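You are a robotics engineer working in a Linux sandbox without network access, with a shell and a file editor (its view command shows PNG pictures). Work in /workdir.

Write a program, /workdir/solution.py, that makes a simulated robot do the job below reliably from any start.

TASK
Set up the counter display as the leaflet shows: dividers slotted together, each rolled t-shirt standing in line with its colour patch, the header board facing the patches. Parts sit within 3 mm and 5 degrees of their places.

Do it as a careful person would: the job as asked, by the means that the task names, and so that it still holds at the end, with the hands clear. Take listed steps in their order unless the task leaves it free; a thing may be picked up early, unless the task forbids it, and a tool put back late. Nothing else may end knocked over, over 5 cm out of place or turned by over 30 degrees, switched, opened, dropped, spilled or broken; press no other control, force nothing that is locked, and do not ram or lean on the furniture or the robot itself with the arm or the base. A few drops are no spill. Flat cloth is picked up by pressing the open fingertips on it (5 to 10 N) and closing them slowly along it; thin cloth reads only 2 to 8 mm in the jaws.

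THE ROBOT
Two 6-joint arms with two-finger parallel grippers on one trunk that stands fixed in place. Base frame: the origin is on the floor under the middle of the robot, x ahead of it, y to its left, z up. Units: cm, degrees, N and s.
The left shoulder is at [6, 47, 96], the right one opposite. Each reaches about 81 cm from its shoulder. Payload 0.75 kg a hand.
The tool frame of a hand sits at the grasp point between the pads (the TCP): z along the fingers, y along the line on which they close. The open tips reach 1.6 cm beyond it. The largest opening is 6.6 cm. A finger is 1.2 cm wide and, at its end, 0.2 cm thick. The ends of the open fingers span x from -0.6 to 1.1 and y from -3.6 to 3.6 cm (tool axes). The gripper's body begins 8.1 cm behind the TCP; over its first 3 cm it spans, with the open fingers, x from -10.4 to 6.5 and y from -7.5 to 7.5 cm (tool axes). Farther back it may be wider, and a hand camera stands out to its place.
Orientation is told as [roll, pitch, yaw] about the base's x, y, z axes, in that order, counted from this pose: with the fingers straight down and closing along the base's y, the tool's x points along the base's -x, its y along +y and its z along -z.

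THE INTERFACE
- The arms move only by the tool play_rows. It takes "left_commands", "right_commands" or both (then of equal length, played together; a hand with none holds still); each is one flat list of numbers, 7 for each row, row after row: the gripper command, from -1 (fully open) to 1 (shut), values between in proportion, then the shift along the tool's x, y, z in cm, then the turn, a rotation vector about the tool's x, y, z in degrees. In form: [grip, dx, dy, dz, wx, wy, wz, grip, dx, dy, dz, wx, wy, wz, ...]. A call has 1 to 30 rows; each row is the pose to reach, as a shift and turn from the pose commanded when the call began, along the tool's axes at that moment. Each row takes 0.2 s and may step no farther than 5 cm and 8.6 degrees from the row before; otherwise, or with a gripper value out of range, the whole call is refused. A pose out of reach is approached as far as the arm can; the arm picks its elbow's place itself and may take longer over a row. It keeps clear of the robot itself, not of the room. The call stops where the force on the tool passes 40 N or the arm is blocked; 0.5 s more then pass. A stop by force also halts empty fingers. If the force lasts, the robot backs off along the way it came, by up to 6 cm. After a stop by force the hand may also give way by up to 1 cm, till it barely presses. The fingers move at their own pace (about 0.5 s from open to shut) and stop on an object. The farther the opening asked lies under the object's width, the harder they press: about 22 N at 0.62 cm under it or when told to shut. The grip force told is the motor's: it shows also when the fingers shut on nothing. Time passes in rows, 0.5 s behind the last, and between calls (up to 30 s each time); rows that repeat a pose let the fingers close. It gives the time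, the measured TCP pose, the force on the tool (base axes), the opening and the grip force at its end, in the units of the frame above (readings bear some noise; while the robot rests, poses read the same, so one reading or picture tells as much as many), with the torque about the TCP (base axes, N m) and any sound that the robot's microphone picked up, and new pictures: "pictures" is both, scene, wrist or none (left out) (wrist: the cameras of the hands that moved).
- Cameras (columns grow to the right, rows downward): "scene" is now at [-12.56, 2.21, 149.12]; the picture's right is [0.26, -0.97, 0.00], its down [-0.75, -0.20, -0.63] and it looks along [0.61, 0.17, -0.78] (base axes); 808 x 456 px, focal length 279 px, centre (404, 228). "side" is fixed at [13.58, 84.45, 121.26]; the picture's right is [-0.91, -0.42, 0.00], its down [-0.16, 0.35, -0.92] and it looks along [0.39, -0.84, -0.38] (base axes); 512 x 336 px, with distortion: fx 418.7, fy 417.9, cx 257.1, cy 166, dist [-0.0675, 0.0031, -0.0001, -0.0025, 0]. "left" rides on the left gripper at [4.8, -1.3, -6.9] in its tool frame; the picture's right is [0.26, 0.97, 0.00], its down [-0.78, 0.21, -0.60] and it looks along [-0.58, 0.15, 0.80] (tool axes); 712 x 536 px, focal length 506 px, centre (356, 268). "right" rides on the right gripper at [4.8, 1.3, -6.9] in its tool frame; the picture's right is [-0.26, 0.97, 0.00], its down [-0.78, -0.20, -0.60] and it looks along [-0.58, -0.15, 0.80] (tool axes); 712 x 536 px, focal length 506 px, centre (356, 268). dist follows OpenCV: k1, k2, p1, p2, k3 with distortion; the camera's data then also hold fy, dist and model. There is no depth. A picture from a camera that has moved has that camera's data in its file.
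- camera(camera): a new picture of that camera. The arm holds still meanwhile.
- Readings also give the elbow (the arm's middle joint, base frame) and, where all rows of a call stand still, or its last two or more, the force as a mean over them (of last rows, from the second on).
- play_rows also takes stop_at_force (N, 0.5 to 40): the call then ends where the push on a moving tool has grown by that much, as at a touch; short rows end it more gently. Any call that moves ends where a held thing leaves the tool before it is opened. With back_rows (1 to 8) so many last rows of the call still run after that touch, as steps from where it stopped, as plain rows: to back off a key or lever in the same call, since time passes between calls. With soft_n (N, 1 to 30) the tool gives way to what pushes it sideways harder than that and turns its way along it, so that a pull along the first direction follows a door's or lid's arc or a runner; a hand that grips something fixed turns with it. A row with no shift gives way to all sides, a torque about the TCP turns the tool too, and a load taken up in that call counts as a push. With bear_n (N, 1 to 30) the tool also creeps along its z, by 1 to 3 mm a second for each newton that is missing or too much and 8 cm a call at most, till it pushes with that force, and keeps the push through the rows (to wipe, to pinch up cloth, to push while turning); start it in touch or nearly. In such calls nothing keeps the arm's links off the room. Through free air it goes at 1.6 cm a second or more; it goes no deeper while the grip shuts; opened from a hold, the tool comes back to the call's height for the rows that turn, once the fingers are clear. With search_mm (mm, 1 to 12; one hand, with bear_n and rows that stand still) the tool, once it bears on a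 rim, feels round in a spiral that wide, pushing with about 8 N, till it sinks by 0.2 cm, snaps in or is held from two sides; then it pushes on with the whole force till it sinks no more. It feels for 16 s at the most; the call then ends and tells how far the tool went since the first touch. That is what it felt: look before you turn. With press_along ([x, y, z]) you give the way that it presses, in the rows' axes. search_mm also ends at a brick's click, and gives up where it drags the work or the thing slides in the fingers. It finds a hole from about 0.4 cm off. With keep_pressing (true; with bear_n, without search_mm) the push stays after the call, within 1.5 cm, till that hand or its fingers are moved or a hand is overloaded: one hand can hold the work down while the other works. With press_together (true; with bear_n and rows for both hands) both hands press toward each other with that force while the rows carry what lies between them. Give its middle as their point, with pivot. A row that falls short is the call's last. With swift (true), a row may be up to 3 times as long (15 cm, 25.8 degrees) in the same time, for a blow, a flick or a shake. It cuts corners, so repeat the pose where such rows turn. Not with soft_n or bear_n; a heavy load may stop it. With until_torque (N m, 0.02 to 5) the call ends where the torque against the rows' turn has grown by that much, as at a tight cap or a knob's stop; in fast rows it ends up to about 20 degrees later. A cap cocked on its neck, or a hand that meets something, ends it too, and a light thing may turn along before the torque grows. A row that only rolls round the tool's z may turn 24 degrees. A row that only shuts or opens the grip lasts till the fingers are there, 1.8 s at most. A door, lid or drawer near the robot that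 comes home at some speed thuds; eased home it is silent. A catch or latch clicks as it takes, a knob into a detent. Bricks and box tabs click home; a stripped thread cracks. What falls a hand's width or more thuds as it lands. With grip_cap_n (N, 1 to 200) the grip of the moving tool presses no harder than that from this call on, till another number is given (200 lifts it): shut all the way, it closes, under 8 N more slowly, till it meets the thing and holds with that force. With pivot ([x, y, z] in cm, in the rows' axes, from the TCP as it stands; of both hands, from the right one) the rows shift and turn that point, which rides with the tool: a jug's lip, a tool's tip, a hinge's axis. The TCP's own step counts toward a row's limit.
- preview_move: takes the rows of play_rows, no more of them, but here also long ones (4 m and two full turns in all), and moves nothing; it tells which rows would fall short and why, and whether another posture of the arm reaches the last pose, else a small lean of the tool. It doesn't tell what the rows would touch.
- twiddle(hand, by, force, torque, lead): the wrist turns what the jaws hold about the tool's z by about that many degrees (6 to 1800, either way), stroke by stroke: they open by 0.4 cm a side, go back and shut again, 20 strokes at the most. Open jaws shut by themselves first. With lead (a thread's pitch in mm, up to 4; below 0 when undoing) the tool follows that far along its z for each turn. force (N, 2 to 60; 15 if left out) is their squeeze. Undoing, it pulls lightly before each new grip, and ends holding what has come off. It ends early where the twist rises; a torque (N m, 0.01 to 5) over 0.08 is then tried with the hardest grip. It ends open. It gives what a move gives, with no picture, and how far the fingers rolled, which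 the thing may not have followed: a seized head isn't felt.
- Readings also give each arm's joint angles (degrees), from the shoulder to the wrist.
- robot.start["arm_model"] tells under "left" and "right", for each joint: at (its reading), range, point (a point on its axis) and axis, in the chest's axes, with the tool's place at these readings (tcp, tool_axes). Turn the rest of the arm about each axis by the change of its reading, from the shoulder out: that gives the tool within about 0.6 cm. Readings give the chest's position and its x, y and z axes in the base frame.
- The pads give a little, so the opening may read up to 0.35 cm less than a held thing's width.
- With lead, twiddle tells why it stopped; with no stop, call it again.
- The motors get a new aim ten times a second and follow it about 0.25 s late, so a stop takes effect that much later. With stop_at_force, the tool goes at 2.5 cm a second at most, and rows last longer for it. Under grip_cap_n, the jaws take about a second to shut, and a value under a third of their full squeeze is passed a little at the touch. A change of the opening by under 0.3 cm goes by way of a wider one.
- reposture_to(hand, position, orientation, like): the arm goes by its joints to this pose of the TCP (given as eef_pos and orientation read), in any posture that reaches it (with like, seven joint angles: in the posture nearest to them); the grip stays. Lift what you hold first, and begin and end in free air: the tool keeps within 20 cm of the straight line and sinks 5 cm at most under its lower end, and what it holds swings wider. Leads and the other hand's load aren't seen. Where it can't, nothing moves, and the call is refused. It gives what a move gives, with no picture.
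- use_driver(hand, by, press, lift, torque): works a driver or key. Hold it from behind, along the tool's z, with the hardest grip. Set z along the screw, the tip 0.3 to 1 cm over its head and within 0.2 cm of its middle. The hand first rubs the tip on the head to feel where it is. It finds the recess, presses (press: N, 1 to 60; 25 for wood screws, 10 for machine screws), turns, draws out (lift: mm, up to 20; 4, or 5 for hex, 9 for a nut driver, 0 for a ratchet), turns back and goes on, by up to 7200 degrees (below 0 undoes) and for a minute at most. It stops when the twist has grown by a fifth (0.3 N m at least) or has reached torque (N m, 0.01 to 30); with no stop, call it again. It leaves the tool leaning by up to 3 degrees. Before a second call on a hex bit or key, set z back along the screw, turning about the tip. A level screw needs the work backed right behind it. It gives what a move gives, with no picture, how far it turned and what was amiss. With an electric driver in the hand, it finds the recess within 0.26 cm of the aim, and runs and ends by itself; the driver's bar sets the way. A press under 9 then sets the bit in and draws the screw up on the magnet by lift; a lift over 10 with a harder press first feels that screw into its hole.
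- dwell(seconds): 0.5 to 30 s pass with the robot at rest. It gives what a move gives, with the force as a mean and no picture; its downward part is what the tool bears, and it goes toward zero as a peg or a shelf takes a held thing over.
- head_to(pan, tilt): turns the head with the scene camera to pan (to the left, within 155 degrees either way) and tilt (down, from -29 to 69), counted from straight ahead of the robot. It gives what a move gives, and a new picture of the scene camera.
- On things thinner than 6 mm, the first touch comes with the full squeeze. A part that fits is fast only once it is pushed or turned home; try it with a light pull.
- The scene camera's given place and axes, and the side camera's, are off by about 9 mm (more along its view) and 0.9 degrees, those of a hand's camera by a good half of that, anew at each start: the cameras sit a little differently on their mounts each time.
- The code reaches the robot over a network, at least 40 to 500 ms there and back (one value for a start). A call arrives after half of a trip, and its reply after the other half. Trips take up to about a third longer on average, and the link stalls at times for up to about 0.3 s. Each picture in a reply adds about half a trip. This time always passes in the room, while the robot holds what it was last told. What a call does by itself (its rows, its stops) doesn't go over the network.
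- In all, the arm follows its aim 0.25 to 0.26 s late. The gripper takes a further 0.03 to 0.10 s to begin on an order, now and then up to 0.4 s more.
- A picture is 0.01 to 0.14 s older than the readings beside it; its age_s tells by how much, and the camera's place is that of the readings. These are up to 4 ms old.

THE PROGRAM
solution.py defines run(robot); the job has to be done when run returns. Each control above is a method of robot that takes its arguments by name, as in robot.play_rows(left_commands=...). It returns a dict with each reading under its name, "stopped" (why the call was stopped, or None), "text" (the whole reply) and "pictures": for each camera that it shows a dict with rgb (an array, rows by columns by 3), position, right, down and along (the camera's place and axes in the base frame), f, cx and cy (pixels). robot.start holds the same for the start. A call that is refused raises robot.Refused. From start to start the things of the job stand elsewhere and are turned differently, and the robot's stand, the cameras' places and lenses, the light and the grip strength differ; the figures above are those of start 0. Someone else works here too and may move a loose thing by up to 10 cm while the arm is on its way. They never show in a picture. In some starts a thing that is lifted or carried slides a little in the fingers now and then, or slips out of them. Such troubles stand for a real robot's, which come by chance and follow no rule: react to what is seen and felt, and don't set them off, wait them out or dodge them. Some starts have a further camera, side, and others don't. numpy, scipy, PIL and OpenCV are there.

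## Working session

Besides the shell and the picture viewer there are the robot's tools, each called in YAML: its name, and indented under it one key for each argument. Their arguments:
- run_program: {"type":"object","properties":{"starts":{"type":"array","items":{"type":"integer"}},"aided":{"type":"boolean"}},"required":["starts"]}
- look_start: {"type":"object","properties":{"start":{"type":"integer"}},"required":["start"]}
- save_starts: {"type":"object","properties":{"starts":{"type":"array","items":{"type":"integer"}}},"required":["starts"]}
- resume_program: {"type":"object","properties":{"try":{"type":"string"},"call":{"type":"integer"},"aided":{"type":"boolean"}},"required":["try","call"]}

Start 0 reads:
time_s: 0.0
left_eef_pos: [31.54, 16.06, 105.63]
left_orientation: [1.0, 0.9, -0.2]
left_contact_force: [0.9, 0.3, -0.8]
left_torque: [0.02, 0.0, -0.02]
left_width: 6.59
left_grip_force: 0.0
left_joint angles: [50.4, 9.0, 0.0, 79.3, 0.1, 93.0, 50.2]
left_elbow: [12.69, 38.8, 124.69]
right_eef_pos: [26.62, -11.35, 107.34]
right_orientation: [-1.0, 0.6, 0.2]
right_contact_force: [-0.2, 0.1, -0.7]
right_torque: [0.03, 0.0, -0.02]
right_width: 6.59
right_grip_force: 0.0
right_joint angles: [59.9, 11.4, 0.0, 72.6, 0.1, 97.1, 59.7]
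right_elbow: [11.89, -36.79, 124.19]
chest position: [-0.0, -0.02, 95.99]
chest axes: [[1.0, -0.0002, 0.0], [0.0002, 1.0, 0.0], [0.0, 0.0, 1.0]]
head pan, tilt: [15.2, 50.8]
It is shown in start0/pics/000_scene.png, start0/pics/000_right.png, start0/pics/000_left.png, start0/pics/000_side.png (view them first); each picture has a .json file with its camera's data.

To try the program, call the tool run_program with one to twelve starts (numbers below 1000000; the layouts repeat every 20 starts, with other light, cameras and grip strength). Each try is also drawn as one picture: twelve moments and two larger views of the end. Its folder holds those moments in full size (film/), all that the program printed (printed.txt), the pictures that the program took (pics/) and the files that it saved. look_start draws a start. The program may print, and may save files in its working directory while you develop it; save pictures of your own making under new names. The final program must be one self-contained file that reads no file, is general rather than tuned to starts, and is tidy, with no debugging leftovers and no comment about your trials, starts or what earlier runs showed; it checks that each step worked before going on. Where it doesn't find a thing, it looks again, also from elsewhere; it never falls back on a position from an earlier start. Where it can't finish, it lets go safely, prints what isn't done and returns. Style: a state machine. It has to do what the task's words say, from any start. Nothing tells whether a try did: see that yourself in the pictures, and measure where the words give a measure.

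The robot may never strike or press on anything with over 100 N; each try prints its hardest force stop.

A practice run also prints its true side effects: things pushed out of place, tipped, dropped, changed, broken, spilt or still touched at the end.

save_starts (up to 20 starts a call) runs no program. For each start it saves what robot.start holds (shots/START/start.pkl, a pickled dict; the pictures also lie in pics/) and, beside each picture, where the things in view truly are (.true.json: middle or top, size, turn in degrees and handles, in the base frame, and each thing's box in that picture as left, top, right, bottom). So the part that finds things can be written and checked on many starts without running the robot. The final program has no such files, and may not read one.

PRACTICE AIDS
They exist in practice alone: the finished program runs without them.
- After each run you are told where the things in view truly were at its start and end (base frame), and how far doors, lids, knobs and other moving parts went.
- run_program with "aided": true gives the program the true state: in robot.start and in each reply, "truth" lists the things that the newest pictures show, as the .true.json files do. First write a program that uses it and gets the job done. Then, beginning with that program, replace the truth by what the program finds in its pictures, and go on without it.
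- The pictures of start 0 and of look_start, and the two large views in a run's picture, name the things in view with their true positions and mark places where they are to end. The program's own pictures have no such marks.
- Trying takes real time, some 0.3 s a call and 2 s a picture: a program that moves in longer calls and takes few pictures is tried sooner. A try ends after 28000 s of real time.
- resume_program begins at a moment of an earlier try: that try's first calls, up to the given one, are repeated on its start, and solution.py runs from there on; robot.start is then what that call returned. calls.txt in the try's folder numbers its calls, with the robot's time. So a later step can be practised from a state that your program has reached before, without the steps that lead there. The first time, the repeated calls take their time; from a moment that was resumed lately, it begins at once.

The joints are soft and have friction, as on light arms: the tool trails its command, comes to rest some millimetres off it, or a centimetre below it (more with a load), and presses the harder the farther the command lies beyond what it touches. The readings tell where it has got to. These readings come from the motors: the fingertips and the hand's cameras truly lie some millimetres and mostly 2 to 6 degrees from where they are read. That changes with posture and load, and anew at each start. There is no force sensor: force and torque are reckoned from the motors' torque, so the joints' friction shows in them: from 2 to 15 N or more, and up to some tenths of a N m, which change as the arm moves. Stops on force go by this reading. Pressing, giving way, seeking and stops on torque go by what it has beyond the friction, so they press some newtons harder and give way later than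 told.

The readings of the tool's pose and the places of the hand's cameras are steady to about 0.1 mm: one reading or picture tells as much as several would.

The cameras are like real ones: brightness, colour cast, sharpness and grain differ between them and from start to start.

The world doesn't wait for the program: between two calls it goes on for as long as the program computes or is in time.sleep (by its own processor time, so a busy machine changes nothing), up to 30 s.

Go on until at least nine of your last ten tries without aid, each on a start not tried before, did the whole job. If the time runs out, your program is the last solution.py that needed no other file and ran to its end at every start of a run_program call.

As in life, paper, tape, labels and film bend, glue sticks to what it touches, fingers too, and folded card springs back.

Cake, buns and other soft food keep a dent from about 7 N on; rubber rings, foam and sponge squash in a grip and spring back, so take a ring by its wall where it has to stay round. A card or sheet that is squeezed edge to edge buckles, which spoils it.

```bash
cd /workdir; ls -laR . | head -60; cat start0/pics/*.json | head -150; nproc; free -g; python3 --version
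```

```text
.:
total 16
drwxr-xr-x  4 agent agent 4096 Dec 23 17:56 .
drwxr-xr-x 22 root  root  4096 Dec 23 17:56 ..
drwxr-xr-x  2 agent agent 4096 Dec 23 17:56 pics
drwxr-xr-x  3 agent agent 4096 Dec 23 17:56 start0

./pics:
total 8
drwxr-xr-x 2 agent agent 4096 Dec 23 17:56 .
drwxr-xr-x 4 agent agent 4096 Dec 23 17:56 ..

./start0:
total 12
drwxr-xr-x 3 agent agent 4096 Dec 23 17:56 .
drwxr-xr-x 4 agent agent 4096 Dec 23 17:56 ..
drwxr-xr-x 2 agent agent 4096 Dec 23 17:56 pics

./start0/pics:
total 1960
drwxr-xr-x 2 agent agent   4096 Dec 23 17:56 .
drwxr-xr-x 3 agent agent   4096 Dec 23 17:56 ..
-rw-r--r-- 1 agent agent    196 Jan  1  1970 000_left.json
-rw-r--r-- 1 agent agent 519291 Jan  1  1970 000_left.png
-rw-r--r-- 1 agent agent    197 Jan  1  1970 000_right.json
-rw-r--r-- 1 agent agent 544641 Jan  1  1970 000_right.png
-rw-r--r-- 1 agent agent    192 Jan  1  1970 000_scene.json
-rw-r--r-- 1 agent agent 627050 Jan  1  1970 000_scene.png
-rw-r--r-- 1 agent agent    277 Jan  1  1970 000_side.json
-rw-r--r-- 1 agent agent 284108 Jan  1  1970 000_side.png
{"position": [26.89, 14.72, 112.62], "right": [-0.2507, 0.9678, 0.0208], "down": [0.7855, 0.1908, 0.5888], "along": [0.5659, 0.1639, -0.8081], "f": 505.5, "cx": 356.0, "cy": 268.0, "age_s": 0.037}{"position": [21.97, -9.95, 114.31], "right": [0.2536, 0.9671, -0.0191], "down": [0.7825, -0.1934, 0.5918], "along": [0.5686, -0.165, -0.8058], "f": 505.5, "cx": 356.0, "cy": 268.0, "age_s": 0.019}{"position": [-12.56, 2.21, 149.12], "right": [0.2619, -0.9651, 0.0], "down": [-0.7479, -0.2029, -0.632], "along": [0.61, 0.1655, -0.775], "f": 279.4, "cx": 404.0, "cy": 228.0, "age_s": 0.018}{"position": [13.58, 84.45, 121.26], "right": [-0.9063, -0.4227, 0.0], "down": [-0.1614, 0.3461, -0.9242], "along": [0.3907, -0.8376, -0.3819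], "f": 418.7, "cx": 257.1, "cy": 166.0, "fy": 417.9, "dist": [-0.0675, 0.0031, -0.0001, -0.0025, 0], "model": "radial", "age_s": 0.044}2
               total        used        free      shared  buff/cache   available
Mem:               3           0           3           0           0           3
Swap:              0           0           0
Python 3.13.15
```

View /workdir/start0/pics/000_scene.png

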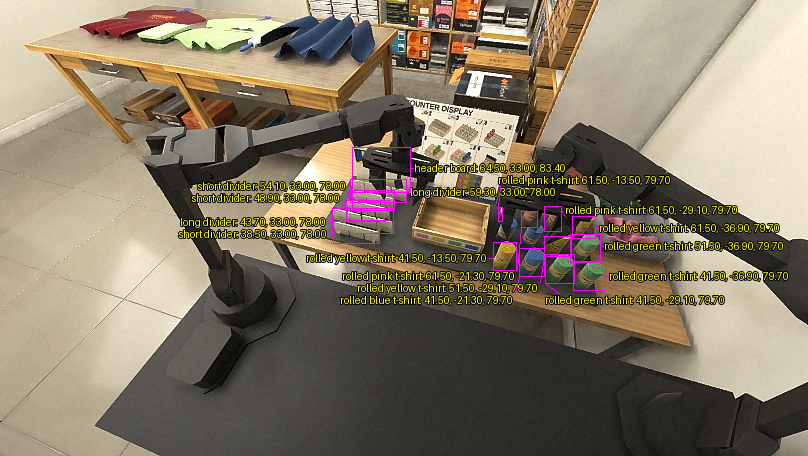

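View /workdir/start0/pics/000_right.png

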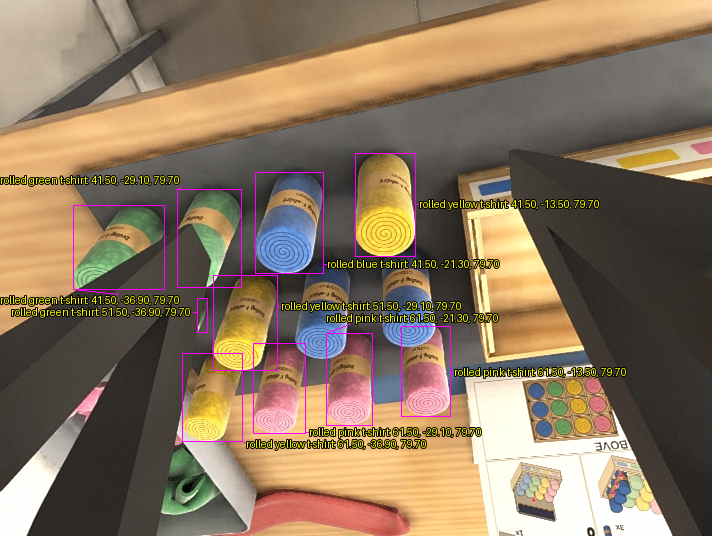

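View /workdir/start0/pics/000_left.png

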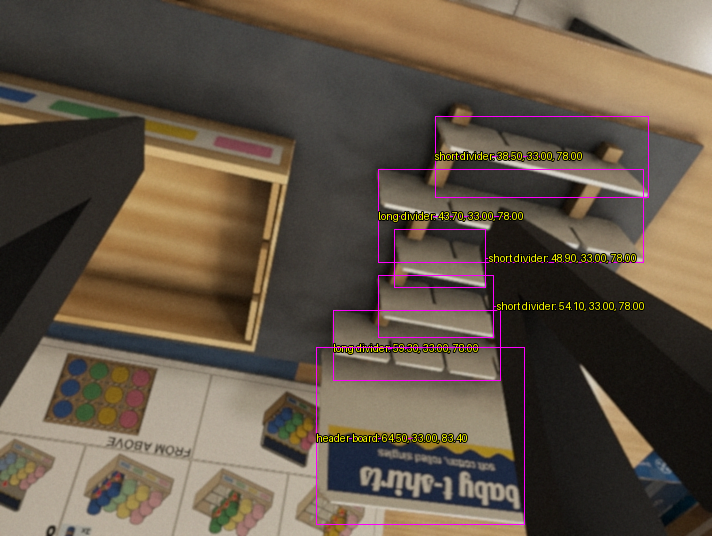

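View /workdir/start0/pics/000_side.png

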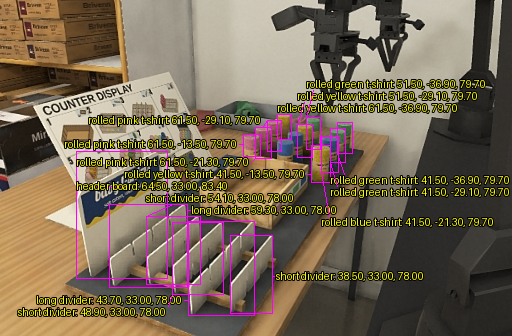

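save_starts:
  starts: [0,1,2,3,4,5,6,7,8,9,10,11,12,13,14,15,16,17,18,19]

```text
shots/0: start.pkl, pics/000_scene.true.json, pics/000_right.true.json, pics/000_left.true.json, pics/000_side.true.json
shots/1: start.pkl, pics/000_scene.true.json, pics/000_right.true.json, pics/000_left.true.json, pics/000_side.true.json
shots/2: start.pkl, pics/000_scene.true.json, pics/000_right.true.json, pics/000_left.true.json, pics/000_side.true.json
shots/3: start.pkl, pics/000_scene.true.json, pics/000_right.true.json, pics/000_left.true.json, pics/000_side.true.json
shots/4: start.pkl, pics/000_scene.true.json, pics/000_right.true.json, pics/000_left.true.json, pics/000_side.true.json
shots/5: start.pkl, pics/000_scene.true.json, pics/000_right.true.json, pics/000_left.true.json, pics/000_side.true.json
shots/6: start.pkl, pics/000_scene.true.json, pics/000_right.true.json, pics/000_left.true.json, pics/000_side.true.json
shots/7: start.pkl, pics/000_scene.true.json, pics/000_right.true.json, pics/000_left.true.json, pics/000_side.true.json
shots/8: start.pkl, pics/000_scene.true.json, pics/000_right.true.json, pics/000_left.true.json, pics/000_side.true.json
shots/9: start.pkl, pics/000_scene.true.json, pics/000_right.true.json, pics/000_left.true.json, pics/000_side.true.json
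shots/10: start.pkl, pics/000_scene.true.json, pics/000_right.true.json, pics/000_left.true.json, pics/000_side.true.json
shots/11: start.pkl, pics/000_scene.true.json, pics/000_right.true.json, pics/000_left.true.json, pics/000_side.true.json
shots/12: start.pkl, pics/000_scene.true.json, pics/000_right.true.json, pics/000_left.true.json, pics/000_side.true.json
shots/13: start.pkl, pics/000_scene.true.json, pics/000_right.true.json, pics/000_left.true.json, pics/000_side.true.json
shots/14: start.pkl, pics/000_scene.true.json, pics/000_right.true.json, pics/000_left.true.json, pics/000_side.true.json
shots/15: start.pkl, pics/000_scene.true.json, pics/000_right.true.json, pics/000_left.true.json, pics/000_side.true.json
shots/16: start.pkl, pics/000_scene.true.json, pics/000_right.true.json, pics/000_left.true.json, pics/000_side.true.json
shots/17: start.pkl, pics/000_scene.true.json, pics/000_right.true.json, pics/000_left.true.json, pics/000_side.true.json
shots/18: start.pkl, pics/000_scene.true.json, pics/000_right.true.json, pics/000_left.true.json, pics/000_side.true.json
shots/19: start.pkl, pics/000_scene.true.json, pics/000_right.true.json, pics/000_left.true.json, pics/000_side.true.json
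```

```bash
cd /workdir; ls shots/0 shots/0/pics; cat shots/0/pics/000_scene.true.json; echo; python3 -c "
import pickle
d=pickle.load(open('shots/0/start.pkl','rb'))
for k,v in d.items():
    if k=='pictures':
        for c,p in v.items(): print(c,{a:(b.shape if a=='rgb' else b) for a,b in p.items()})
    else: print(k,repr(v))
"; pip list 2>/dev/null
```

```text
shots/0:
pics
start.pkl

shots/0/pics:
000_left.json
000_left.png
000_left.true.json
000_right.json
000_right.png
000_right.true.json
000_scene.json
000_scene.png
000_scene.true.json
000_side.json
000_side.png
000_side.true.json
{"time_s": 0.0, "things": [{"name": "long divider", "centre": [43.7, 33.0, 78.0], "size": [21.6, 0.3, 5.6], "yaw": -90.0, "tilt": 0, "foot_top_z": [75.2, 80.8], "box": [332, 208, 393, 233]}, {"name": "long divider", "centre": [59.3, 33.0, 78.0], "size": [21.6, 0.3, 5.6], "yaw": -90.0, "tilt": 0, "foot_top_z": [75.2, 80.8], "box": [350, 179, 406, 202]}, {"name": "short divider", "centre": [38.5, 33.0, 78.0], "size": [15.5, 0.3, 5.6], "yaw": -90.0, "tilt": 0, "foot_top_z": [75.2, 80.8], "box": [333, 221, 379, 243]}, {"name": "short divider", "centre": [48.9, 33.0, 78.0], "size": [15.5, 0.3, 5.6], "yaw": -90.0, "tilt": 0, "foot_top_z": [75.2, 80.8], "box": [346, 200, 389, 220]}, {"name": "short divider", "centre": [54.1, 33.0, 78.0], "size": [15.5, 0.3, 5.6], "yaw": -90.0, "tilt": 0, "foot_top_z": [75.2, 80.8], "box": [352, 190, 394, 210]}, {"name": "header board", "centre": [64.5, 33.0, 83.4], "size": [21.6, 0.3, 16.5], "yaw": -90.0, "tilt": 0, "foot_top_z": [75.2, 91.7], "box": [352, 147, 410, 192]}, {"name": "rolled pink t-shirt", "centre": [61.5, -29.1, 79.7], "size": [4.4, 4.4, 9.0], "yaw": -115.0, "tilt": 0, "foot_top_z": [75.2, 84.2], "box": [544, 206, 561, 231]}, {"name": "rolled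 pink t-shirt", "centre": [61.5, -13.5, 79.7], "size": [4.4, 4.4, 9.0], "yaw": -90.0, "tilt": 0, "foot_top_z": [75.2, 84.2], "box": [498, 207, 502, 221]}, {"name": "rolled pink t-shirt", "centre": [61.5, -21.3, 79.7], "size": [4.4, 4.4, 9.0], "yaw": -65.0, "tilt": 0, "foot_top_z": [75.2, 84.2], "box": [521, 211, 537, 227]}, {"name": "rolled yellow t-shirt", "centre": [61.5, -36.9, 79.7], "size": [4.4, 4.4, 9.0], "yaw": -40.0, "tilt": 0, "foot_top_z": [75.2, 84.2], "box": [572, 216, 595, 238]}, {"name": "rolled yellow t-shirt", "centre": [41.5, -13.5, 79.7], "size": [4.4, 4.4, 9.0], "yaw": -140.0, "tilt": 0, "foot_top_z": [75.2, 84.2], "box": [493, 242, 516, 270]}, {"name": "rolled yellow t-shirt", "centre": [51.5, -29.1, 79.7], "size": [4.4, 4.4, 9.0], "yaw": -115.0, "tilt": 0, "foot_top_z": [75.2, 84.2], "box": [544, 236, 571, 256]}, {"name": "rolled green t-shirt", "centre": [41.5, -36.9, 79.7], "size": [4.4, 4.4, 9.0], "yaw": -90.0, "tilt": 0, "foot_top_z": [75.2, 84.2], "box": [573, 261, 605, 290]}, {"name": "rolled green t-shirt", "centre": [41.5, -29.1, 79.7], "size": [4.4, 4.4, 9.0], "yaw": -65.0, "tilt": 0, "foot_top_z": [75.2, 84.2], "box": [545, 254, 574, 283]}, {"name": "rolled green t-shirt", "centre": [51.5, -36.9, 79.7], "size": [4.4, 4.4, 9.0], "yaw": -40.0, "tilt": 0, "foot_top_z": [75.2, 84.2], "box": [570, 234, 600, 262]}, {"name": "rolled blue t-shirt", "centre": [41.5, -21.3, 79.7], "size": [4.4, 4.4, 9.0], "yaw": -140.0, "tilt": 0, "foot_top_z": [75.2, 84.2], "box": [519, 248, 544, 276]}]}
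stopped None
text 'time_s: 0.0\nleft_eef_pos: [31.54, 16.06, 105.63]\nleft_orientation: [1.0, 0.9, -0.2]\nleft_contact_force: [0.9, 0.3, -0.8]\nleft_torque: [0.02, 0.0, -0.02]\nleft_width: 6.59\nleft_grip_force: 0.0\nleft_joint angles: [50.4, 9.0, 0.0, 79.3, 0.1, 93.0, 50.2]\nleft_elbow: [12.69, 38.8, 124.69]\nright_eef_pos: [26.62, -11.35, 107.34]\nright_orientation: [-1.0, 0.6, 0.2]\nright_contact_force: [-0.2, 0.1, -0.7]\nright_torque: [0.03, 0.0, -0.02]\nright_width: 6.59\nright_grip_force: 0.0\nright_joint angles: [59.9, 11.4, 0.0, 72.6, 0.1, 97.1, 59.7]\nright_elbow: [11.89, -36.79, 124.19]\nchest position: [-0.0, -0.02, 95.99]\nchest axes: [[1.0, -0.0002, 0.0], [0.0002, 1.0, 0.0], [0.0, 0.0, 1.0]]\nhead pan, tilt: [15.2, 50.8]'
time_s 0.0
left_eef_pos [31.54, 16.06, 105.63]
left_orientation [1.0, 0.9, -0.2]
left_contact_force [0.9, 0.3, -0.8]
left_torque [0.02, 0.0, -0.02]
left_width 6.59
left_grip_force 0.0
left_joint angles [50.4, 9.0, 0.0, 79.3, 0.1, 93.0, 50.2]
left_elbow [12.69, 38.8, 124.69]
right_eef_pos [26.62, -11.35, 107.34]
right_orientation [-1.0, 0.6, 0.2]
right_contact_force [-0.2, 0.1, -0.7]
right_torque [0.03, 0.0, -0.02]
right_width 6.59
right_grip_force 0.0
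right_joint angles [59.9, 11.4, 0.0, 72.6, 0.1, 97.1, 59.7]
right_elbow [11.89, -36.79, 124.19]
chest position [-0.0, -0.02, 95.99]
chest axes [[1.0, -0.0002, 0.0], [0.0002, 1.0, 0.0], [0.0, 0.0, 1.0]]
head pan, tilt [15.2, 50.8]
scene {'position': array([-12.56,   2.21, 149.12]), 'right': array([ 0.2619, -0.9651,  0.    ]), 'down': array([-0.7479, -0.2029, -0.632 ]), 'along': array([ 0.61  ,  0.1655, -0.775 ]), 'f': 279.4, 'cx': 404.0, 'cy': 228.0, 'age_s': 0.018, 'rgb': (456, 808, 3)}
right {'position': array([ 21.97,  -9.95, 114.31]), 'right': array([ 0.2536,  0.9671, -0.0191]), 'down': array([ 0.7825, -0.1934,  0.5918]), 'along': array([ 0.5686, -0.165 , -0.8058]), 'f': 505.5, 'cx': 356.0, 'cy': 268.0, 'age_s': 0.019, 'rgb': (536, 712, 3)}
left {'position': array([ 26.89,  14.72, 112.62]), 'right': array([-0.2507,  0.9678,  0.0208]), 'down': array([0.7855, 0.1908, 0.5888]), 'along': array([ 0.5659,  0.1639, -0.8081]), 'f': 505.5, 'cx': 356.0, 'cy': 268.0, 'age_s': 0.037, 'rgb': (536, 712, 3)}
side {'position': array([ 13.58,  84.45, 121.26]), 'right': array([-0.9063, -0.4227,  0.    ]), 'down': array([-0.1614,  0.3461, -0.9242]), 'along': array([ 0.3907, -0.8376, -0.3819]), 'f': 418.7, 'cx': 257.1, 'cy': 166.0, 'fy': 417.9, 'dist': array([-0.0675,  0.0031, -0.0001, -0.0025,  0.    ]), 'model': 'radial', 'age_s': 0.044, 'rgb': (336, 512, 3)}
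arm_model {'left': {'at': [50.42, 9.01, 0.0, 79.26, 0.07, 93.05, 50.18], 'range': [[-175.0, 175.0], [-104.0, 70.0], [0.0, 0.0], [2.0, 178.0], [-175.0, 175.0], [-105.0, 126.0], [-175.0, 175.0]], 'point': [[6.0, 47.0, -4.8], [6.0, 47.0, 0.0], [6.0, 47.0, 0.0], [12.74, 38.84, 28.7], [25.48, 23.44, 29.3], [31.85, 15.73, 29.6], [31.68, 15.91, 19.13]], 'axis': [[0.0, 0.0, -1.0], [0.7708, 0.6371, 0.0], [0.0, 0.0, 0.0], [0.7708, 0.6371, 0.0], [-0.6368, 0.7704, -0.0301], [0.7708, 0.6371, -0.0012], [0.0156, -0.017, 0.9997]], 'slides': [False, False, False, False, False, False, False], 'tcp': [31.54, 16.07, 9.63], 'tool_axes': [[-0.9999, 0.0034, 0.0149], [0.0036, 0.9999, 0.017], [-0.0148, 0.017, -0.9997]]}, 'right': {'at': [59.94, 11.45, 0.0, 72.64, 0.07, 97.12, 59.65], 'range': [[-175.0, 175.0], [-104.0, 70.0], [0.0, 0.0], [2.0, 178.0], [-175.0, 175.0], [-105.0, 126.0], [-175.0, 175.0]], 'point': [[6.0, -47.0, -4.81], [6.0, -47.0, 0.0], [6.0, -47.0, 0.0], [11.91, -36.79, 28.22], [21.87, -19.58, 30.28], [26.86, -10.97, 31.31], [26.74, -11.15, 20.84]], 'axis': [[0.0, 0.0, 1.0], [-0.8655, 0.501, 0.0], [0.0, 0.0, 0.0], [-0.8655, 0.501, 0.0], [0.4983, 0.8609, 0.103], [-0.8655, 0.5009, 0.0012], [-0.0115, -0.0176, -0.9998]], 'slides': [False, False, False, False, False, False, False], 'tcp': [26.63, -11.32, 11.34], 'tool_axes': [[-0.9999, -0.0042, 0.0108], [-0.0043, 0.9998, -0.0175], [-0.0107, -0.0176, -0.9998]]}}
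```

```bash
cd /workdir; mkdir -p tmp; cat > tmp/sheet.py <<'E'
import pickle,cv2,numpy as np,json
for cam,sc in (('scene',1),):
  for part in range(2):
    ims=[]
    for s in range(part*10,part*10+10):
        d=pickle.load(open(f'shots/{s}/start.pkl','rb'))
        im=d['pictures'][cam]['rgb'][:, :, ::-1].copy()
        cv2.putText(im,str(s),(5,25),0,1,(0,0,255),2)
        ims.append(im)
    rows=[np.hstack(ims[i:i+2]) for i in range(0,10,2)]
    cv2.imwrite(f'tmp/sheet_{cam}{part}.png',np.vstack(rows))
for s in range(20):
    d=pickle.load(open(f'shots/{s}/start.pkl','rb'))
    print('---',s,list(d['pictures']),d['chest position'],d['head pan, tilt'],d['left_eef_pos'],d['right_eef_pos'],d['pictures']['scene']['f'],d['pictures']['left']['f'],d['pictures']['right']['f'], d['pictures']['scene']['position'])
    seen={}
    for c in d['pictures']:
        t=json.load(open(f'shots/{s}/pics/000_{c}.true.json'))
        for th in t['things']:
            seen[(th['name'],tuple(th['centre']))]=th
    for k,th in sorted(seen.items()):
        print('   ',th['name'],th['centre'],th['size'],th['yaw'],th['tilt'],th['foot_top_z'],{a:b for a,b in th.items() if a not in('name','centre','size','yaw','tilt','foot_top_z','box')} or '')
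E
python3 tmp/sheet.py > tmp/all.txt; head -130 tmp/all.txt; grep -e --- tmp/all.txt
```

```text
--- 0 ['scene', 'right', 'left', 'side'] [-0.0, -0.02, 95.99] [15.2, 50.8] [31.54, 16.06, 105.63] [26.62, -11.35, 107.34] 279.4 505.5 505.5 [-12.56   2.21 149.12]
    header board [64.5, 33.0, 83.4] [21.6, 0.3, 16.5] -90.0 0 [75.2, 91.7] 
    long divider [43.7, 33.0, 78.0] [21.6, 0.3, 5.6] -90.0 0 [75.2, 80.8] 
    long divider [59.3, 33.0, 78.0] [21.6, 0.3, 5.6] -90.0 0 [75.2, 80.8] 
    rolled blue t-shirt [41.5, -21.3, 79.7] [4.4, 4.4, 9.0] -140.0 0 [75.2, 84.2] 
    rolled green t-shirt [41.5, -36.9, 79.7] [4.4, 4.4, 9.0] -90.0 0 [75.2, 84.2] 
    rolled green t-shirt [41.5, -29.1, 79.7] [4.4, 4.4, 9.0] -65.0 0 [75.2, 84.2] 
    rolled green t-shirt [51.5, -36.9, 79.7] [4.4, 4.4, 9.0] -40.0 0 [75.2, 84.2] 
    rolled pink t-shirt [61.5, -29.1, 79.7] [4.4, 4.4, 9.0] -115.0 0 [75.2, 84.2] 
    rolled pink t-shirt [61.5, -21.3, 79.7] [4.4, 4.4, 9.0] -65.0 0 [75.2, 84.2] 
    rolled pink t-shirt [61.5, -13.5, 79.7] [4.4, 4.4, 9.0] -90.0 0 [75.2, 84.2] 
    rolled yellow t-shirt [41.5, -13.5, 79.7] [4.4, 4.4, 9.0] -140.0 0 [75.2, 84.2] 
    rolled yellow t-shirt [51.5, -29.1, 79.7] [4.4, 4.4, 9.0] -115.0 0 [75.2, 84.2] 
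    rolled yellow t-shirt [61.5, -36.9, 79.7] [4.4, 4.4, 9.0] -40.0 0 [75.2, 84.2] 
    short divider [38.5, 33.0, 78.0] [15.5, 0.3, 5.6] -90.0 0 [75.2, 80.8] 
    short divider [48.9, 33.0, 78.0] [15.5, 0.3, 5.6] -90.0 0 [75.2, 80.8] 
    short divider [54.1, 33.0, 78.0] [15.5, 0.3, 5.6] -90.0 0 [75.2, 80.8] 
--- 1 ['scene', 'right', 'left', 'side'] [0.0, 0.01, 95.99] [-0.2, 56.8] [33.68, 10.44, 97.51] [26.85, -10.76, 106.95] 319.6 505.5 505.5 [-1.2980e+01 -2.0000e-02  1.4827e+02]
    header board [64.5, 33.0, 83.4] [21.6, 0.3, 16.5] -90.0 0 [75.2, 91.7] 
    long divider [43.7, 33.0, 78.0] [21.6, 0.3, 5.6] -90.0 0 [75.2, 80.8] 
    long divider [59.3, 33.0, 78.0] [21.6, 0.3, 5.6] -90.0 0 [75.2, 80.8] 
    rolled blue t-shirt [41.5, -21.3, 79.7] [4.4, 4.4, 9.0] -140.0 0 [75.2, 84.2] 
    rolled green t-shirt [41.5, -36.9, 79.7] [4.4, 4.4, 9.0] -90.0 0 [75.2, 84.2] 
    rolled green t-shirt [41.5, -29.1, 79.7] [4.4, 4.4, 9.0] -65.0 0 [75.2, 84.2] 
    rolled green t-shirt [51.5, -36.9, 79.7] [4.4, 4.4, 9.0] -40.0 0 [75.2, 84.2] 
    rolled pink t-shirt [61.5, -29.1, 79.7] [4.4, 4.4, 9.0] -115.0 0 [75.2, 84.2] 
    rolled pink t-shirt [61.5, -21.3, 79.7] [4.4, 4.4, 9.0] -65.0 0 [75.2, 84.2] 
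    rolled pink t-shirt [61.5, -13.5, 79.7] [4.4, 4.4, 9.0] -90.0 0 [75.2, 84.2] 
    rolled yellow t-shirt [41.5, -13.5, 79.7] [4.4, 4.4, 9.0] -140.0 0 [75.2, 84.2] 
    rolled yellow t-shirt [51.5, -29.1, 79.7] [4.4, 4.4, 9.0] -115.0 0 [75.2, 84.2] 
    rolled yellow t-shirt [61.5, -36.9, 79.7] [4.4, 4.4, 9.0] -40.0 0 [75.2, 84.2] 
    short divider [38.5, 33.0, 78.0] [15.5, 0.3, 5.6] -90.0 0 [75.2, 80.8] 
    short divider [48.9, 33.0, 78.0] [15.5, 0.3, 5.6] -90.0 0 [75.2, 80.8] 
    short divider [54.1, 33.0, 78.0] [15.5, 0.3, 5.6] -90.0 0 [75.2, 80.8] 
--- 2 ['scene', 'right', 'left', 'side'] [-0.02, -0.01, 96.0] [-2.4, 41.3] [33.74, 10.43, 97.53] [36.02, -21.09, 103.15] 349.8 505.5 505.5 [-11.34  -0.39 150.59]
    header board [64.5, 33.0, 83.4] [21.6, 0.3, 16.5] -90.0 0 [75.2, 91.7] 
    long divider [43.7, 33.0, 78.0] [21.6, 0.3, 5.6] -90.0 0 [75.2, 80.8] 
    long divider [59.3, 33.0, 78.0] [21.6, 0.3, 5.6] -90.0 0 [75.2, 80.8] 
    rolled blue t-shirt [41.5, -21.3, 79.7] [4.4, 4.4, 9.0] -140.0 0 [75.2, 84.2] 
    rolled green t-shirt [41.5, -36.9, 79.7] [4.4, 4.4, 9.0] -90.0 0 [75.2, 84.2] 
    rolled green t-shirt [41.5, -29.1, 79.7] [4.4, 4.4, 9.0] -65.0 0 [75.2, 84.2] 
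    rolled green t-shirt [51.5, -36.9, 79.7] [4.4, 4.4, 9.0] -40.0 0 [75.2, 84.2] 
    rolled pink t-shirt [61.5, -29.1, 79.7] [4.4, 4.4, 9.0] -115.0 0 [75.2, 84.2] 
    rolled pink t-shirt [61.5, -21.3, 79.7] [4.4, 4.4, 9.0] -65.0 0 [75.2, 84.2] 
    rolled pink t-shirt [61.5, -13.5, 79.7] [4.4, 4.4, 9.0] -90.0 0 [75.2, 84.2] 
    rolled yellow t-shirt [41.5, -13.5, 79.7] [4.4, 4.4, 9.0] -140.0 0 [75.2, 84.2] 
    rolled yellow t-shirt [51.5, -29.1, 79.7] [4.4, 4.4, 9.0] -115.0 0 [75.2, 84.2] 
    rolled yellow t-shirt [61.5, -36.9, 79.7] [4.4, 4.4, 9.0] -40.0 0 [75.2, 84.2] 
    short divider [38.5, 33.0, 78.0] [15.5, 0.3, 5.6] -90.0 0 [75.2, 80.8] 
    short divider [48.9, 33.0, 78.0] [15.5, 0.3, 5.6] -90.0 0 [75.2, 80.8] 
    short divider [54.1, 33.0, 78.0] [15.5, 0.3, 5.6] -90.0 0 [75.2, 80.8] 
--- 3 ['scene', 'right', 'left', 'side'] [-0.02, -0.0, 96.0] [-6.0, 48.1] [33.31, 11.91, 102.52] [26.01, -12.66, 108.77] 308.3 505.5 505.5 [-12.03  -0.92 149.52]
    header board [64.5, 33.0, 83.4] [21.6, 0.3, 16.5] -90.0 0 [75.2, 91.7] 
    long divider [43.7, 33.0, 78.0] [21.6, 0.3, 5.6] -90.0 0 [75.2, 80.8] 
    long divider [59.3, 33.0, 78.0] [21.6, 0.3, 5.6] -90.0 0 [75.2, 80.8] 
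    rolled blue t-shirt [41.5, -21.3, 79.7] [4.4, 4.4, 9.0] -140.0 0 [75.2, 84.2] 
    rolled green t-shirt [41.5, -36.9, 79.7] [4.4, 4.4, 9.0] -90.0 0 [75.2, 84.2] 
    rolled green t-shirt [41.5, -29.1, 79.7] [4.4, 4.4, 9.0] -65.0 0 [75.2, 84.2] 
    rolled green t-shirt [51.5, -36.9, 79.7] [4.4, 4.4, 9.0] -40.0 0 [75.2, 84.2] 
    rolled pink t-shirt [61.5, -29.1, 79.7] [4.4, 4.4, 9.0] -115.0 0 [75.2, 84.2] 
    rolled pink t-shirt [61.5, -21.3, 79.7] [4.4, 4.4, 9.0] -65.0 0 [75.2, 84.2] 
    rolled pink t-shirt [61.5, -13.5, 79.7] [4.4, 4.4, 9.0] -90.0 0 [75.2, 84.2] 
    rolled yellow t-shirt [41.5, -13.5, 79.7] [4.4, 4.4, 9.0] -140.0 0 [75.2, 84.2] 
    rolled yellow t-shirt [51.5, -29.1, 79.7] [4.4, 4.4, 9.0] -115.0 0 [75.2, 84.2] 
    rolled yellow t-shirt [61.5, -36.9, 79.7] [4.4, 4.4, 9.0] -40.0 0 [75.2, 84.2] 
    short divider [38.5, 33.0, 78.0] [15.5, 0.3, 5.6] -90.0 0 [75.2, 80.8] 
    short divider [48.9, 33.0, 78.0] [15.5, 0.3, 5.6] -90.0 0 [75.2, 80.8] 
    short divider [54.1, 33.0, 78.0] [15.5, 0.3, 5.6] -90.0 0 [75.2, 80.8] 
--- 4 ['scene', 'right', 'left', 'side'] [-0.01, 0.01, 96.01] [9.2, 39.2] [27.61, 8.83, 105.9] [26.63, -11.36, 107.93] 330.3 505.5 505.5 [-11.28   1.52 150.93]
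    header board [64.5, 33.0, 83.4] [21.6, 0.3, 16.5] -90.0 0 [75.2, 91.7] 
    long divider [43.7, 33.0, 78.0] [21.6, 0.3, 5.6] -90.0 0 [75.2, 80.8] 
    long divider [59.3, 33.0, 78.0] [21.6, 0.3, 5.6] -90.0 0 [75.2, 80.8] 
    rolled blue t-shirt [41.5, -21.3, 79.7] [4.4, 4.4, 9.0] -140.0 0 [75.2, 84.2] 
    rolled green t-shirt [41.5, -36.9, 79.7] [4.4, 4.4, 9.0] -90.0 0 [75.2, 84.2] 
    rolled green t-shirt [41.5, -29.1, 79.7] [4.4, 4.4, 9.0] -65.0 0 [75.2, 84.2] 
    rolled green t-shirt [51.5, -36.9, 79.7] [4.4, 4.4, 9.0] -40.0 0 [75.2, 84.2] 
    rolled pink t-shirt [61.5, -29.1, 79.7] [4.4, 4.4, 9.0] -115.0 0 [75.2, 84.2] 
    rolled pink t-shirt [61.5, -21.3, 79.7] [4.4, 4.4, 9.0] -65.0 0 [75.2, 84.2] 
    rolled pink t-shirt [61.5, -13.5, 79.7] [4.4, 4.4, 9.0] -90.0 0 [75.2, 84.2] 
    rolled yellow t-shirt [41.5, -13.5, 79.7] [4.4, 4.4, 9.0] -140.0 0 [75.2, 84.2] 
    rolled yellow t-shirt [51.5, -29.1, 79.7] [4.4, 4.4, 9.0] -115.0 0 [75.2, 84.2] 
    rolled yellow t-shirt [61.5, -36.9, 79.7] [4.4, 4.4, 9.0] -40.0 0 [75.2, 84.2] 
    short divider [38.5, 33.0, 78.0] [15.5, 0.3, 5.6] -90.0 0 [75.2, 80.8] 
    short divider [48.9, 33.0, 78.0] [15.5, 0.3, 5.6] -90.0 0 [75.2, 80.8] 
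    short divider [54.1, 33.0, 78.0] [15.5, 0.3, 5.6] -90.0 0 [75.2, 80.8] 
--- 5 ['scene', 'right', 'left', 'side'] [0.0, 0.01, 96.01] [-4.0, 40.7] [33.82, 10.27, 102.55] [37.01, -19.2, 101.84] 302.0 505.5 505.5 [-11.3   -0.67 150.69]
    header board [64.5, 33.0, 83.4] [21.6, 0.3, 16.5] -90.0 0 [75.2, 91.7] 
    long divider [43.7, 33.0, 78.0] [21.6, 0.3, 5.6] -90.0 0 [75.2, 80.8] 
    long divider [59.3, 33.0, 78.0] [21.6, 0.3, 5.6] -90.0 0 [75.2, 80.8] 
    rolled blue t-shirt [41.5, -21.3, 79.7] [4.4, 4.4, 9.0] -140.0 0 [75.2, 84.2] 
    rolled green t-shirt [41.5, -36.9, 79.7] [4.4, 4.4, 9.0] -90.0 0 [75.2, 84.2] 
    rolled green t-shirt [41.5, -29.1, 79.7] [4.4, 4.4, 9.0] -65.0 0 [75.2, 84.2] 
    rolled green t-shirt [51.5, -36.9, 79.7] [4.4, 4.4, 9.0] -40.0 0 [75.2, 84.2] 
    rolled pink t-shirt [61.5, -29.1, 79.7] [4.4, 4.4, 9.0] -115.0 0 [75.2, 84.2] 
    rolled pink t-shirt [61.5, -21.3, 79.7] [4.4, 4.4, 9.0] -65.0 0 [75.2, 84.2] 
    rolled pink t-shirt [61.5, -13.5, 79.7] [4.4, 4.4, 9.0] -90.0 0 [75.2, 84.2] 
    rolled yellow t-shirt [41.5, -13.5, 79.7] [4.4, 4.4, 9.0] -140.0 0 [75.2, 84.2] 
    rolled yellow t-shirt [51.5, -29.1, 79.7] [4.4, 4.4, 9.0] -115.0 0 [75.2, 84.2] 
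    rolled yellow t-shirt [61.5, -36.9, 79.7] [4.4, 4.4, 9.0] -40.0 0 [75.2, 84.2] 
    short divider [38.5, 33.0, 78.0] [15.5, 0.3, 5.6] -90.0 0 [75.2, 80.8] 
    short divider [48.9, 33.0, 78.0] [15.5, 0.3, 5.6] -90.0 0 [75.2, 80.8] 
    short divider [54.1, 33.0, 78.0] [15.5, 0.3, 5.6] -90.0 0 [75.2, 80.8] 
--- 6 ['scene', 'right', 'left', 'side'] [0.0, 0.0, 95.98] [4.2, 41.8] [33.7, 10.74, 101.7] [32.94, -12.6, 102.5] 324.5 505.5 505.5 [-11.4    0.68 150.51]
    header board [64.5, 33.0, 83.4] [21.6, 0.3, 16.5] -90.0 0 [75.2, 91.7] 
    long divider [43.7, 33.0, 78.0] [21.6, 0.3, 5.6] -90.0 0 [75.2, 80.8] 
    long divider [59.3, 33.0, 78.0] [21.6, 0.3, 5.6] -90.0 0 [75.2, 80.8] 
    rolled blue t-shirt [41.5, -21.3, 79.7] [4.4, 4.4, 9.0] -140.0 0 [75.2, 84.2] 
    rolled green t-shirt [41.5, -36.9, 79.7] [4.4, 4.4, 9.0] -90.0 0 [75.2, 84.2] 
    rolled green t-shirt [41.5, -29.1, 79.7] [4.4, 4.4, 9.0] -65.0 0 [75.2, 84.2] 
    rolled green t-shirt [51.5, -36.9, 79.7] [4.4, 4.4, 9.0] -40.0 0 [75.2, 84.2] 
    rolled pink t-shirt [61.5, -29.1, 79.7] [4.4, 4.4, 9.0] -115.0 0 [75.2, 84.2] 
    rolled pink t-shirt [61.5, -21.3, 79.7] [4.4, 4.4, 9.0] -65.0 0 [75.2, 84.2] 
    rolled pink t-shirt [61.5, -13.5, 79.7] [4.4, 4.4, 9.0] -90.0 0 [75.2, 84.2] 
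    rolled yellow t-shirt [41.5, -13.5, 79.7] [4.4, 4.4, 9.0] -140.0 0 [75.2, 84.2] 
    rolled yellow t-shirt [51.5, -29.1, 79.7] [4.4, 4.4, 9.0] -115.0 0 [75.2, 84.2] 
    rolled yellow t-shirt [61.5, -36.9, 79.7] [4.4, 4.4, 9.0] -40.0 0 [75.2, 84.2] 
    short divider [38.5, 33.0, 78.0] [15.5, 0.3, 5.6] -90.0 0 [75.2, 80.8] 
    short divider [48.9, 33.0, 78.0] [15.5, 0.3, 5.6] -90.0 0 [75.2, 80.8] 
    short divider [54.1, 33.0, 78.0] [15.5, 0.3, 5.6] -90.0 0 [75.2, 80.8] 
--- 7 ['scene', 'right', 'left', 'side'] [-0.02, 0.01, 95.99] [4.6, 51.5] [33.78, 10.58, 103.74] [37.69, -17.86, 100.72] 311.5 505.5 505.5 [-12.37   0.66 149.02]
    header board [64.5, 33.0, 83.4] [21.6, 0.3, 16.5] -90.0 0 [75.2, 91.7] 
    long divider [43.7, 33.0, 78.0] [21.6, 0.3, 5.6] -90.0 0 [75.2, 80.8] 
    long divider [59.3, 33.0, 78.0] [21.6, 0.3, 5.6] -90.0 0 [75.2, 80.8] 
    rolled blue t-shirt [41.5, -21.3, 79.7] [4.4, 4.4, 9.0] -140.0 0 [75.2, 84.2] 
    rolled green t-shirt [41.5, -36.9, 79.7] [4.4, 4.4, 9.0] -90.0 0 [75.2, 84.2] 
    rolled green t-shirt [41.5, -29.1, 79.7] [4.4, 4.4, 9.0] -65.0 0 [75.2, 84.2] 
    rolled green t-shirt [51.5, -36.9, 79.7] [4.4, 4.4, 9.0] -40.0 0 [75.2, 84.2] 
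    rolled pink t-shirt [61.5, -29.1, 79.7] [4.4, 4.4, 9.0] -115.0 0 [75.2, 84.2] 
    rolled pink t-shirt [61.5, -21.3, 79.7] [4.4, 4.4, 9.0] -65.0 0 [75.2, 84.2] 
    rolled pink t-shirt [61.5, -13.5, 79.7] [4.4, 4.4, 9.0] -90.0 0 [75.2, 84.2] 
--- 0 ['scene', 'right', 'left', 'side'] [-0.0, -0.02, 95.99] [15.2, 50.8] [31.54, 16.06, 105.63] [26.62, -11.35, 107.34] 279.4 505.5 505.5 [-12.56   2.21 149.12]
--- 1 ['scene', 'right', 'left', 'side'] [0.0, 0.01, 95.99] [-0.2, 56.8] [33.68, 10.44, 97.51] [26.85, -10.76, 106.95] 319.6 505.5 505.5 [-1.2980e+01 -2.0000e-02  1.4827e+02]
--- 2 ['scene', 'right', 'left', 'side'] [-0.02, -0.01, 96.0] [-2.4, 41.3] [33.74, 10.43, 97.53] [36.02, -21.09, 103.15] 349.8 505.5 505.5 [-11.34  -0.39 150.59]
--- 3 ['scene', 'right', 'left', 'side'] [-0.02, -0.0, 96.0] [-6.0, 48.1] [33.31, 11.91, 102.52] [26.01, -12.66, 108.77] 308.3 505.5 505.5 [-12.03  -0.92 149.52]
--- 4 ['scene', 'right', 'left', 'side'] [-0.01, 0.01, 96.01] [9.2, 39.2] [27.61, 8.83, 105.9] [26.63, -11.36, 107.93] 330.3 505.5 505.5 [-11.28   1.52 150.93]
--- 5 ['scene', 'right', 'left', 'side'] [0.0, 0.01, 96.01] [-4.0, 40.7] [33.82, 10.27, 102.55] [37.01, -19.2, 101.84] 302.0 505.5 505.5 [-11.3   -0.67 150.69]
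--- 6 ['scene', 'right', 'left', 'side'] [0.0, 0.0, 95.98] [4.2, 41.8] [33.7, 10.74, 101.7] [32.94, -12.6, 102.5] 324.5 505.5 505.5 [-11.4    0.68 150.51]
--- 7 ['scene', 'right', 'left', 'side'] [-0.02, 0.01, 95.99] [4.6, 51.5] [33.78, 10.58, 103.74] [37.69, -17.86, 100.72] 311.5 505.5 505.5 [-12.37   0.66 149.02]
--- 8 ['scene', 'right', 'left', 'side'] [0.0, 0.02, 95.99] [16.5, 53.7] [32.97, 12.66, 101.19] [32.9, -12.87, 104.23] 289.4 505.5 505.5 [-12.93   2.3  148.7 ]
--- 9 ['scene', 'right', 'left', 'side'] [0.01, 0.0, 96.0] [10.2, 52.0] [31.74, 15.68, 102.7] [32.99, -12.62, 101.79] 272.0 505.5 505.5 [-12.54   1.48 148.94]
--- 10 ['scene', 'right', 'left', 'side'] [-0.0, 0.01, 96.0] [11.7, 50.9] [26.98, 10.54, 108.75] [27.27, -9.61, 106.18] 356.1 505.5 505.5 [-12.46   1.72 149.09]
--- 11 ['scene', 'right', 'left', 'side'] [0.02, 0.01, 96.0] [-10.7, 41.6] [26.84, 10.9, 107.16] [31.19, -16.72, 110.63] 351.9 505.5 505.5 [-11.52  -1.73 150.54]
--- 12 ['scene', 'right', 'left', 'side'] [0.01, -0.0, 95.99] [9.5, 51.7] [38.74, 15.44, 97.59] [32.05, -14.85, 100.5] 333.0 505.5 505.5 [-12.48   1.36 148.98]
--- 13 ['scene', 'right', 'left', 'side'] [-0.01, 0.02, 95.99] [16.4, 53.5] [33.82, 10.3, 103.43] [26.75, -11.04, 106.85] 293.4 505.5 505.5 [-12.9    2.29 148.73]
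--- 14 ['scene', 'right', 'left', 'side'] [-0.01, -0.01, 95.99] [9.9, 54.1] [31.74, 15.61, 103.56] [31.45, -16.17, 105.97] 352.5 505.5 505.5 [-12.77   1.39 148.63]
--- 15 ['scene', 'right', 'left', 'side'] [0.0, 0.0, 96.0] [4.7, 36.7] [33.2, 12.11, 101.78] [33.19, -11.9, 99.94] 290.0 505.5 505.5 [-11.     0.8  151.36]
--- 16 ['scene', 'right', 'left', 'side'] [-0.0, -0.01, 95.99] [4.4, 53.3] [31.89, 15.5, 102.62] [31.08, -16.86, 106.53] 350.2 505.5 505.5 [-12.58   0.63 148.76]
--- 17 ['scene', 'right', 'left', 'side'] [-0.0, -0.0, 95.99] [6.9, 51.8] [33.25, 12.14, 104.55] [27.03, -10.31, 108.16] 356.9 505.5 505.5 [-12.44   1.   148.96]
--- 18 ['scene', 'right', 'left', 'side'] [0.01, -0.0, 96.01] [10.7, 43.4] [33.62, 10.85, 97.59] [41.91, -23.26, 100.47] 353.0 505.5 505.5 [-11.68   1.7  150.25]
--- 19 ['scene', 'right', 'left', 'side'] [-0.01, -0.01, 95.99] [2.5, 50.0] [26.31, 12.24, 107.71] [32.23, -14.52, 100.03] 351.5 505.5 505.5 [-12.18   0.38 149.24]
```

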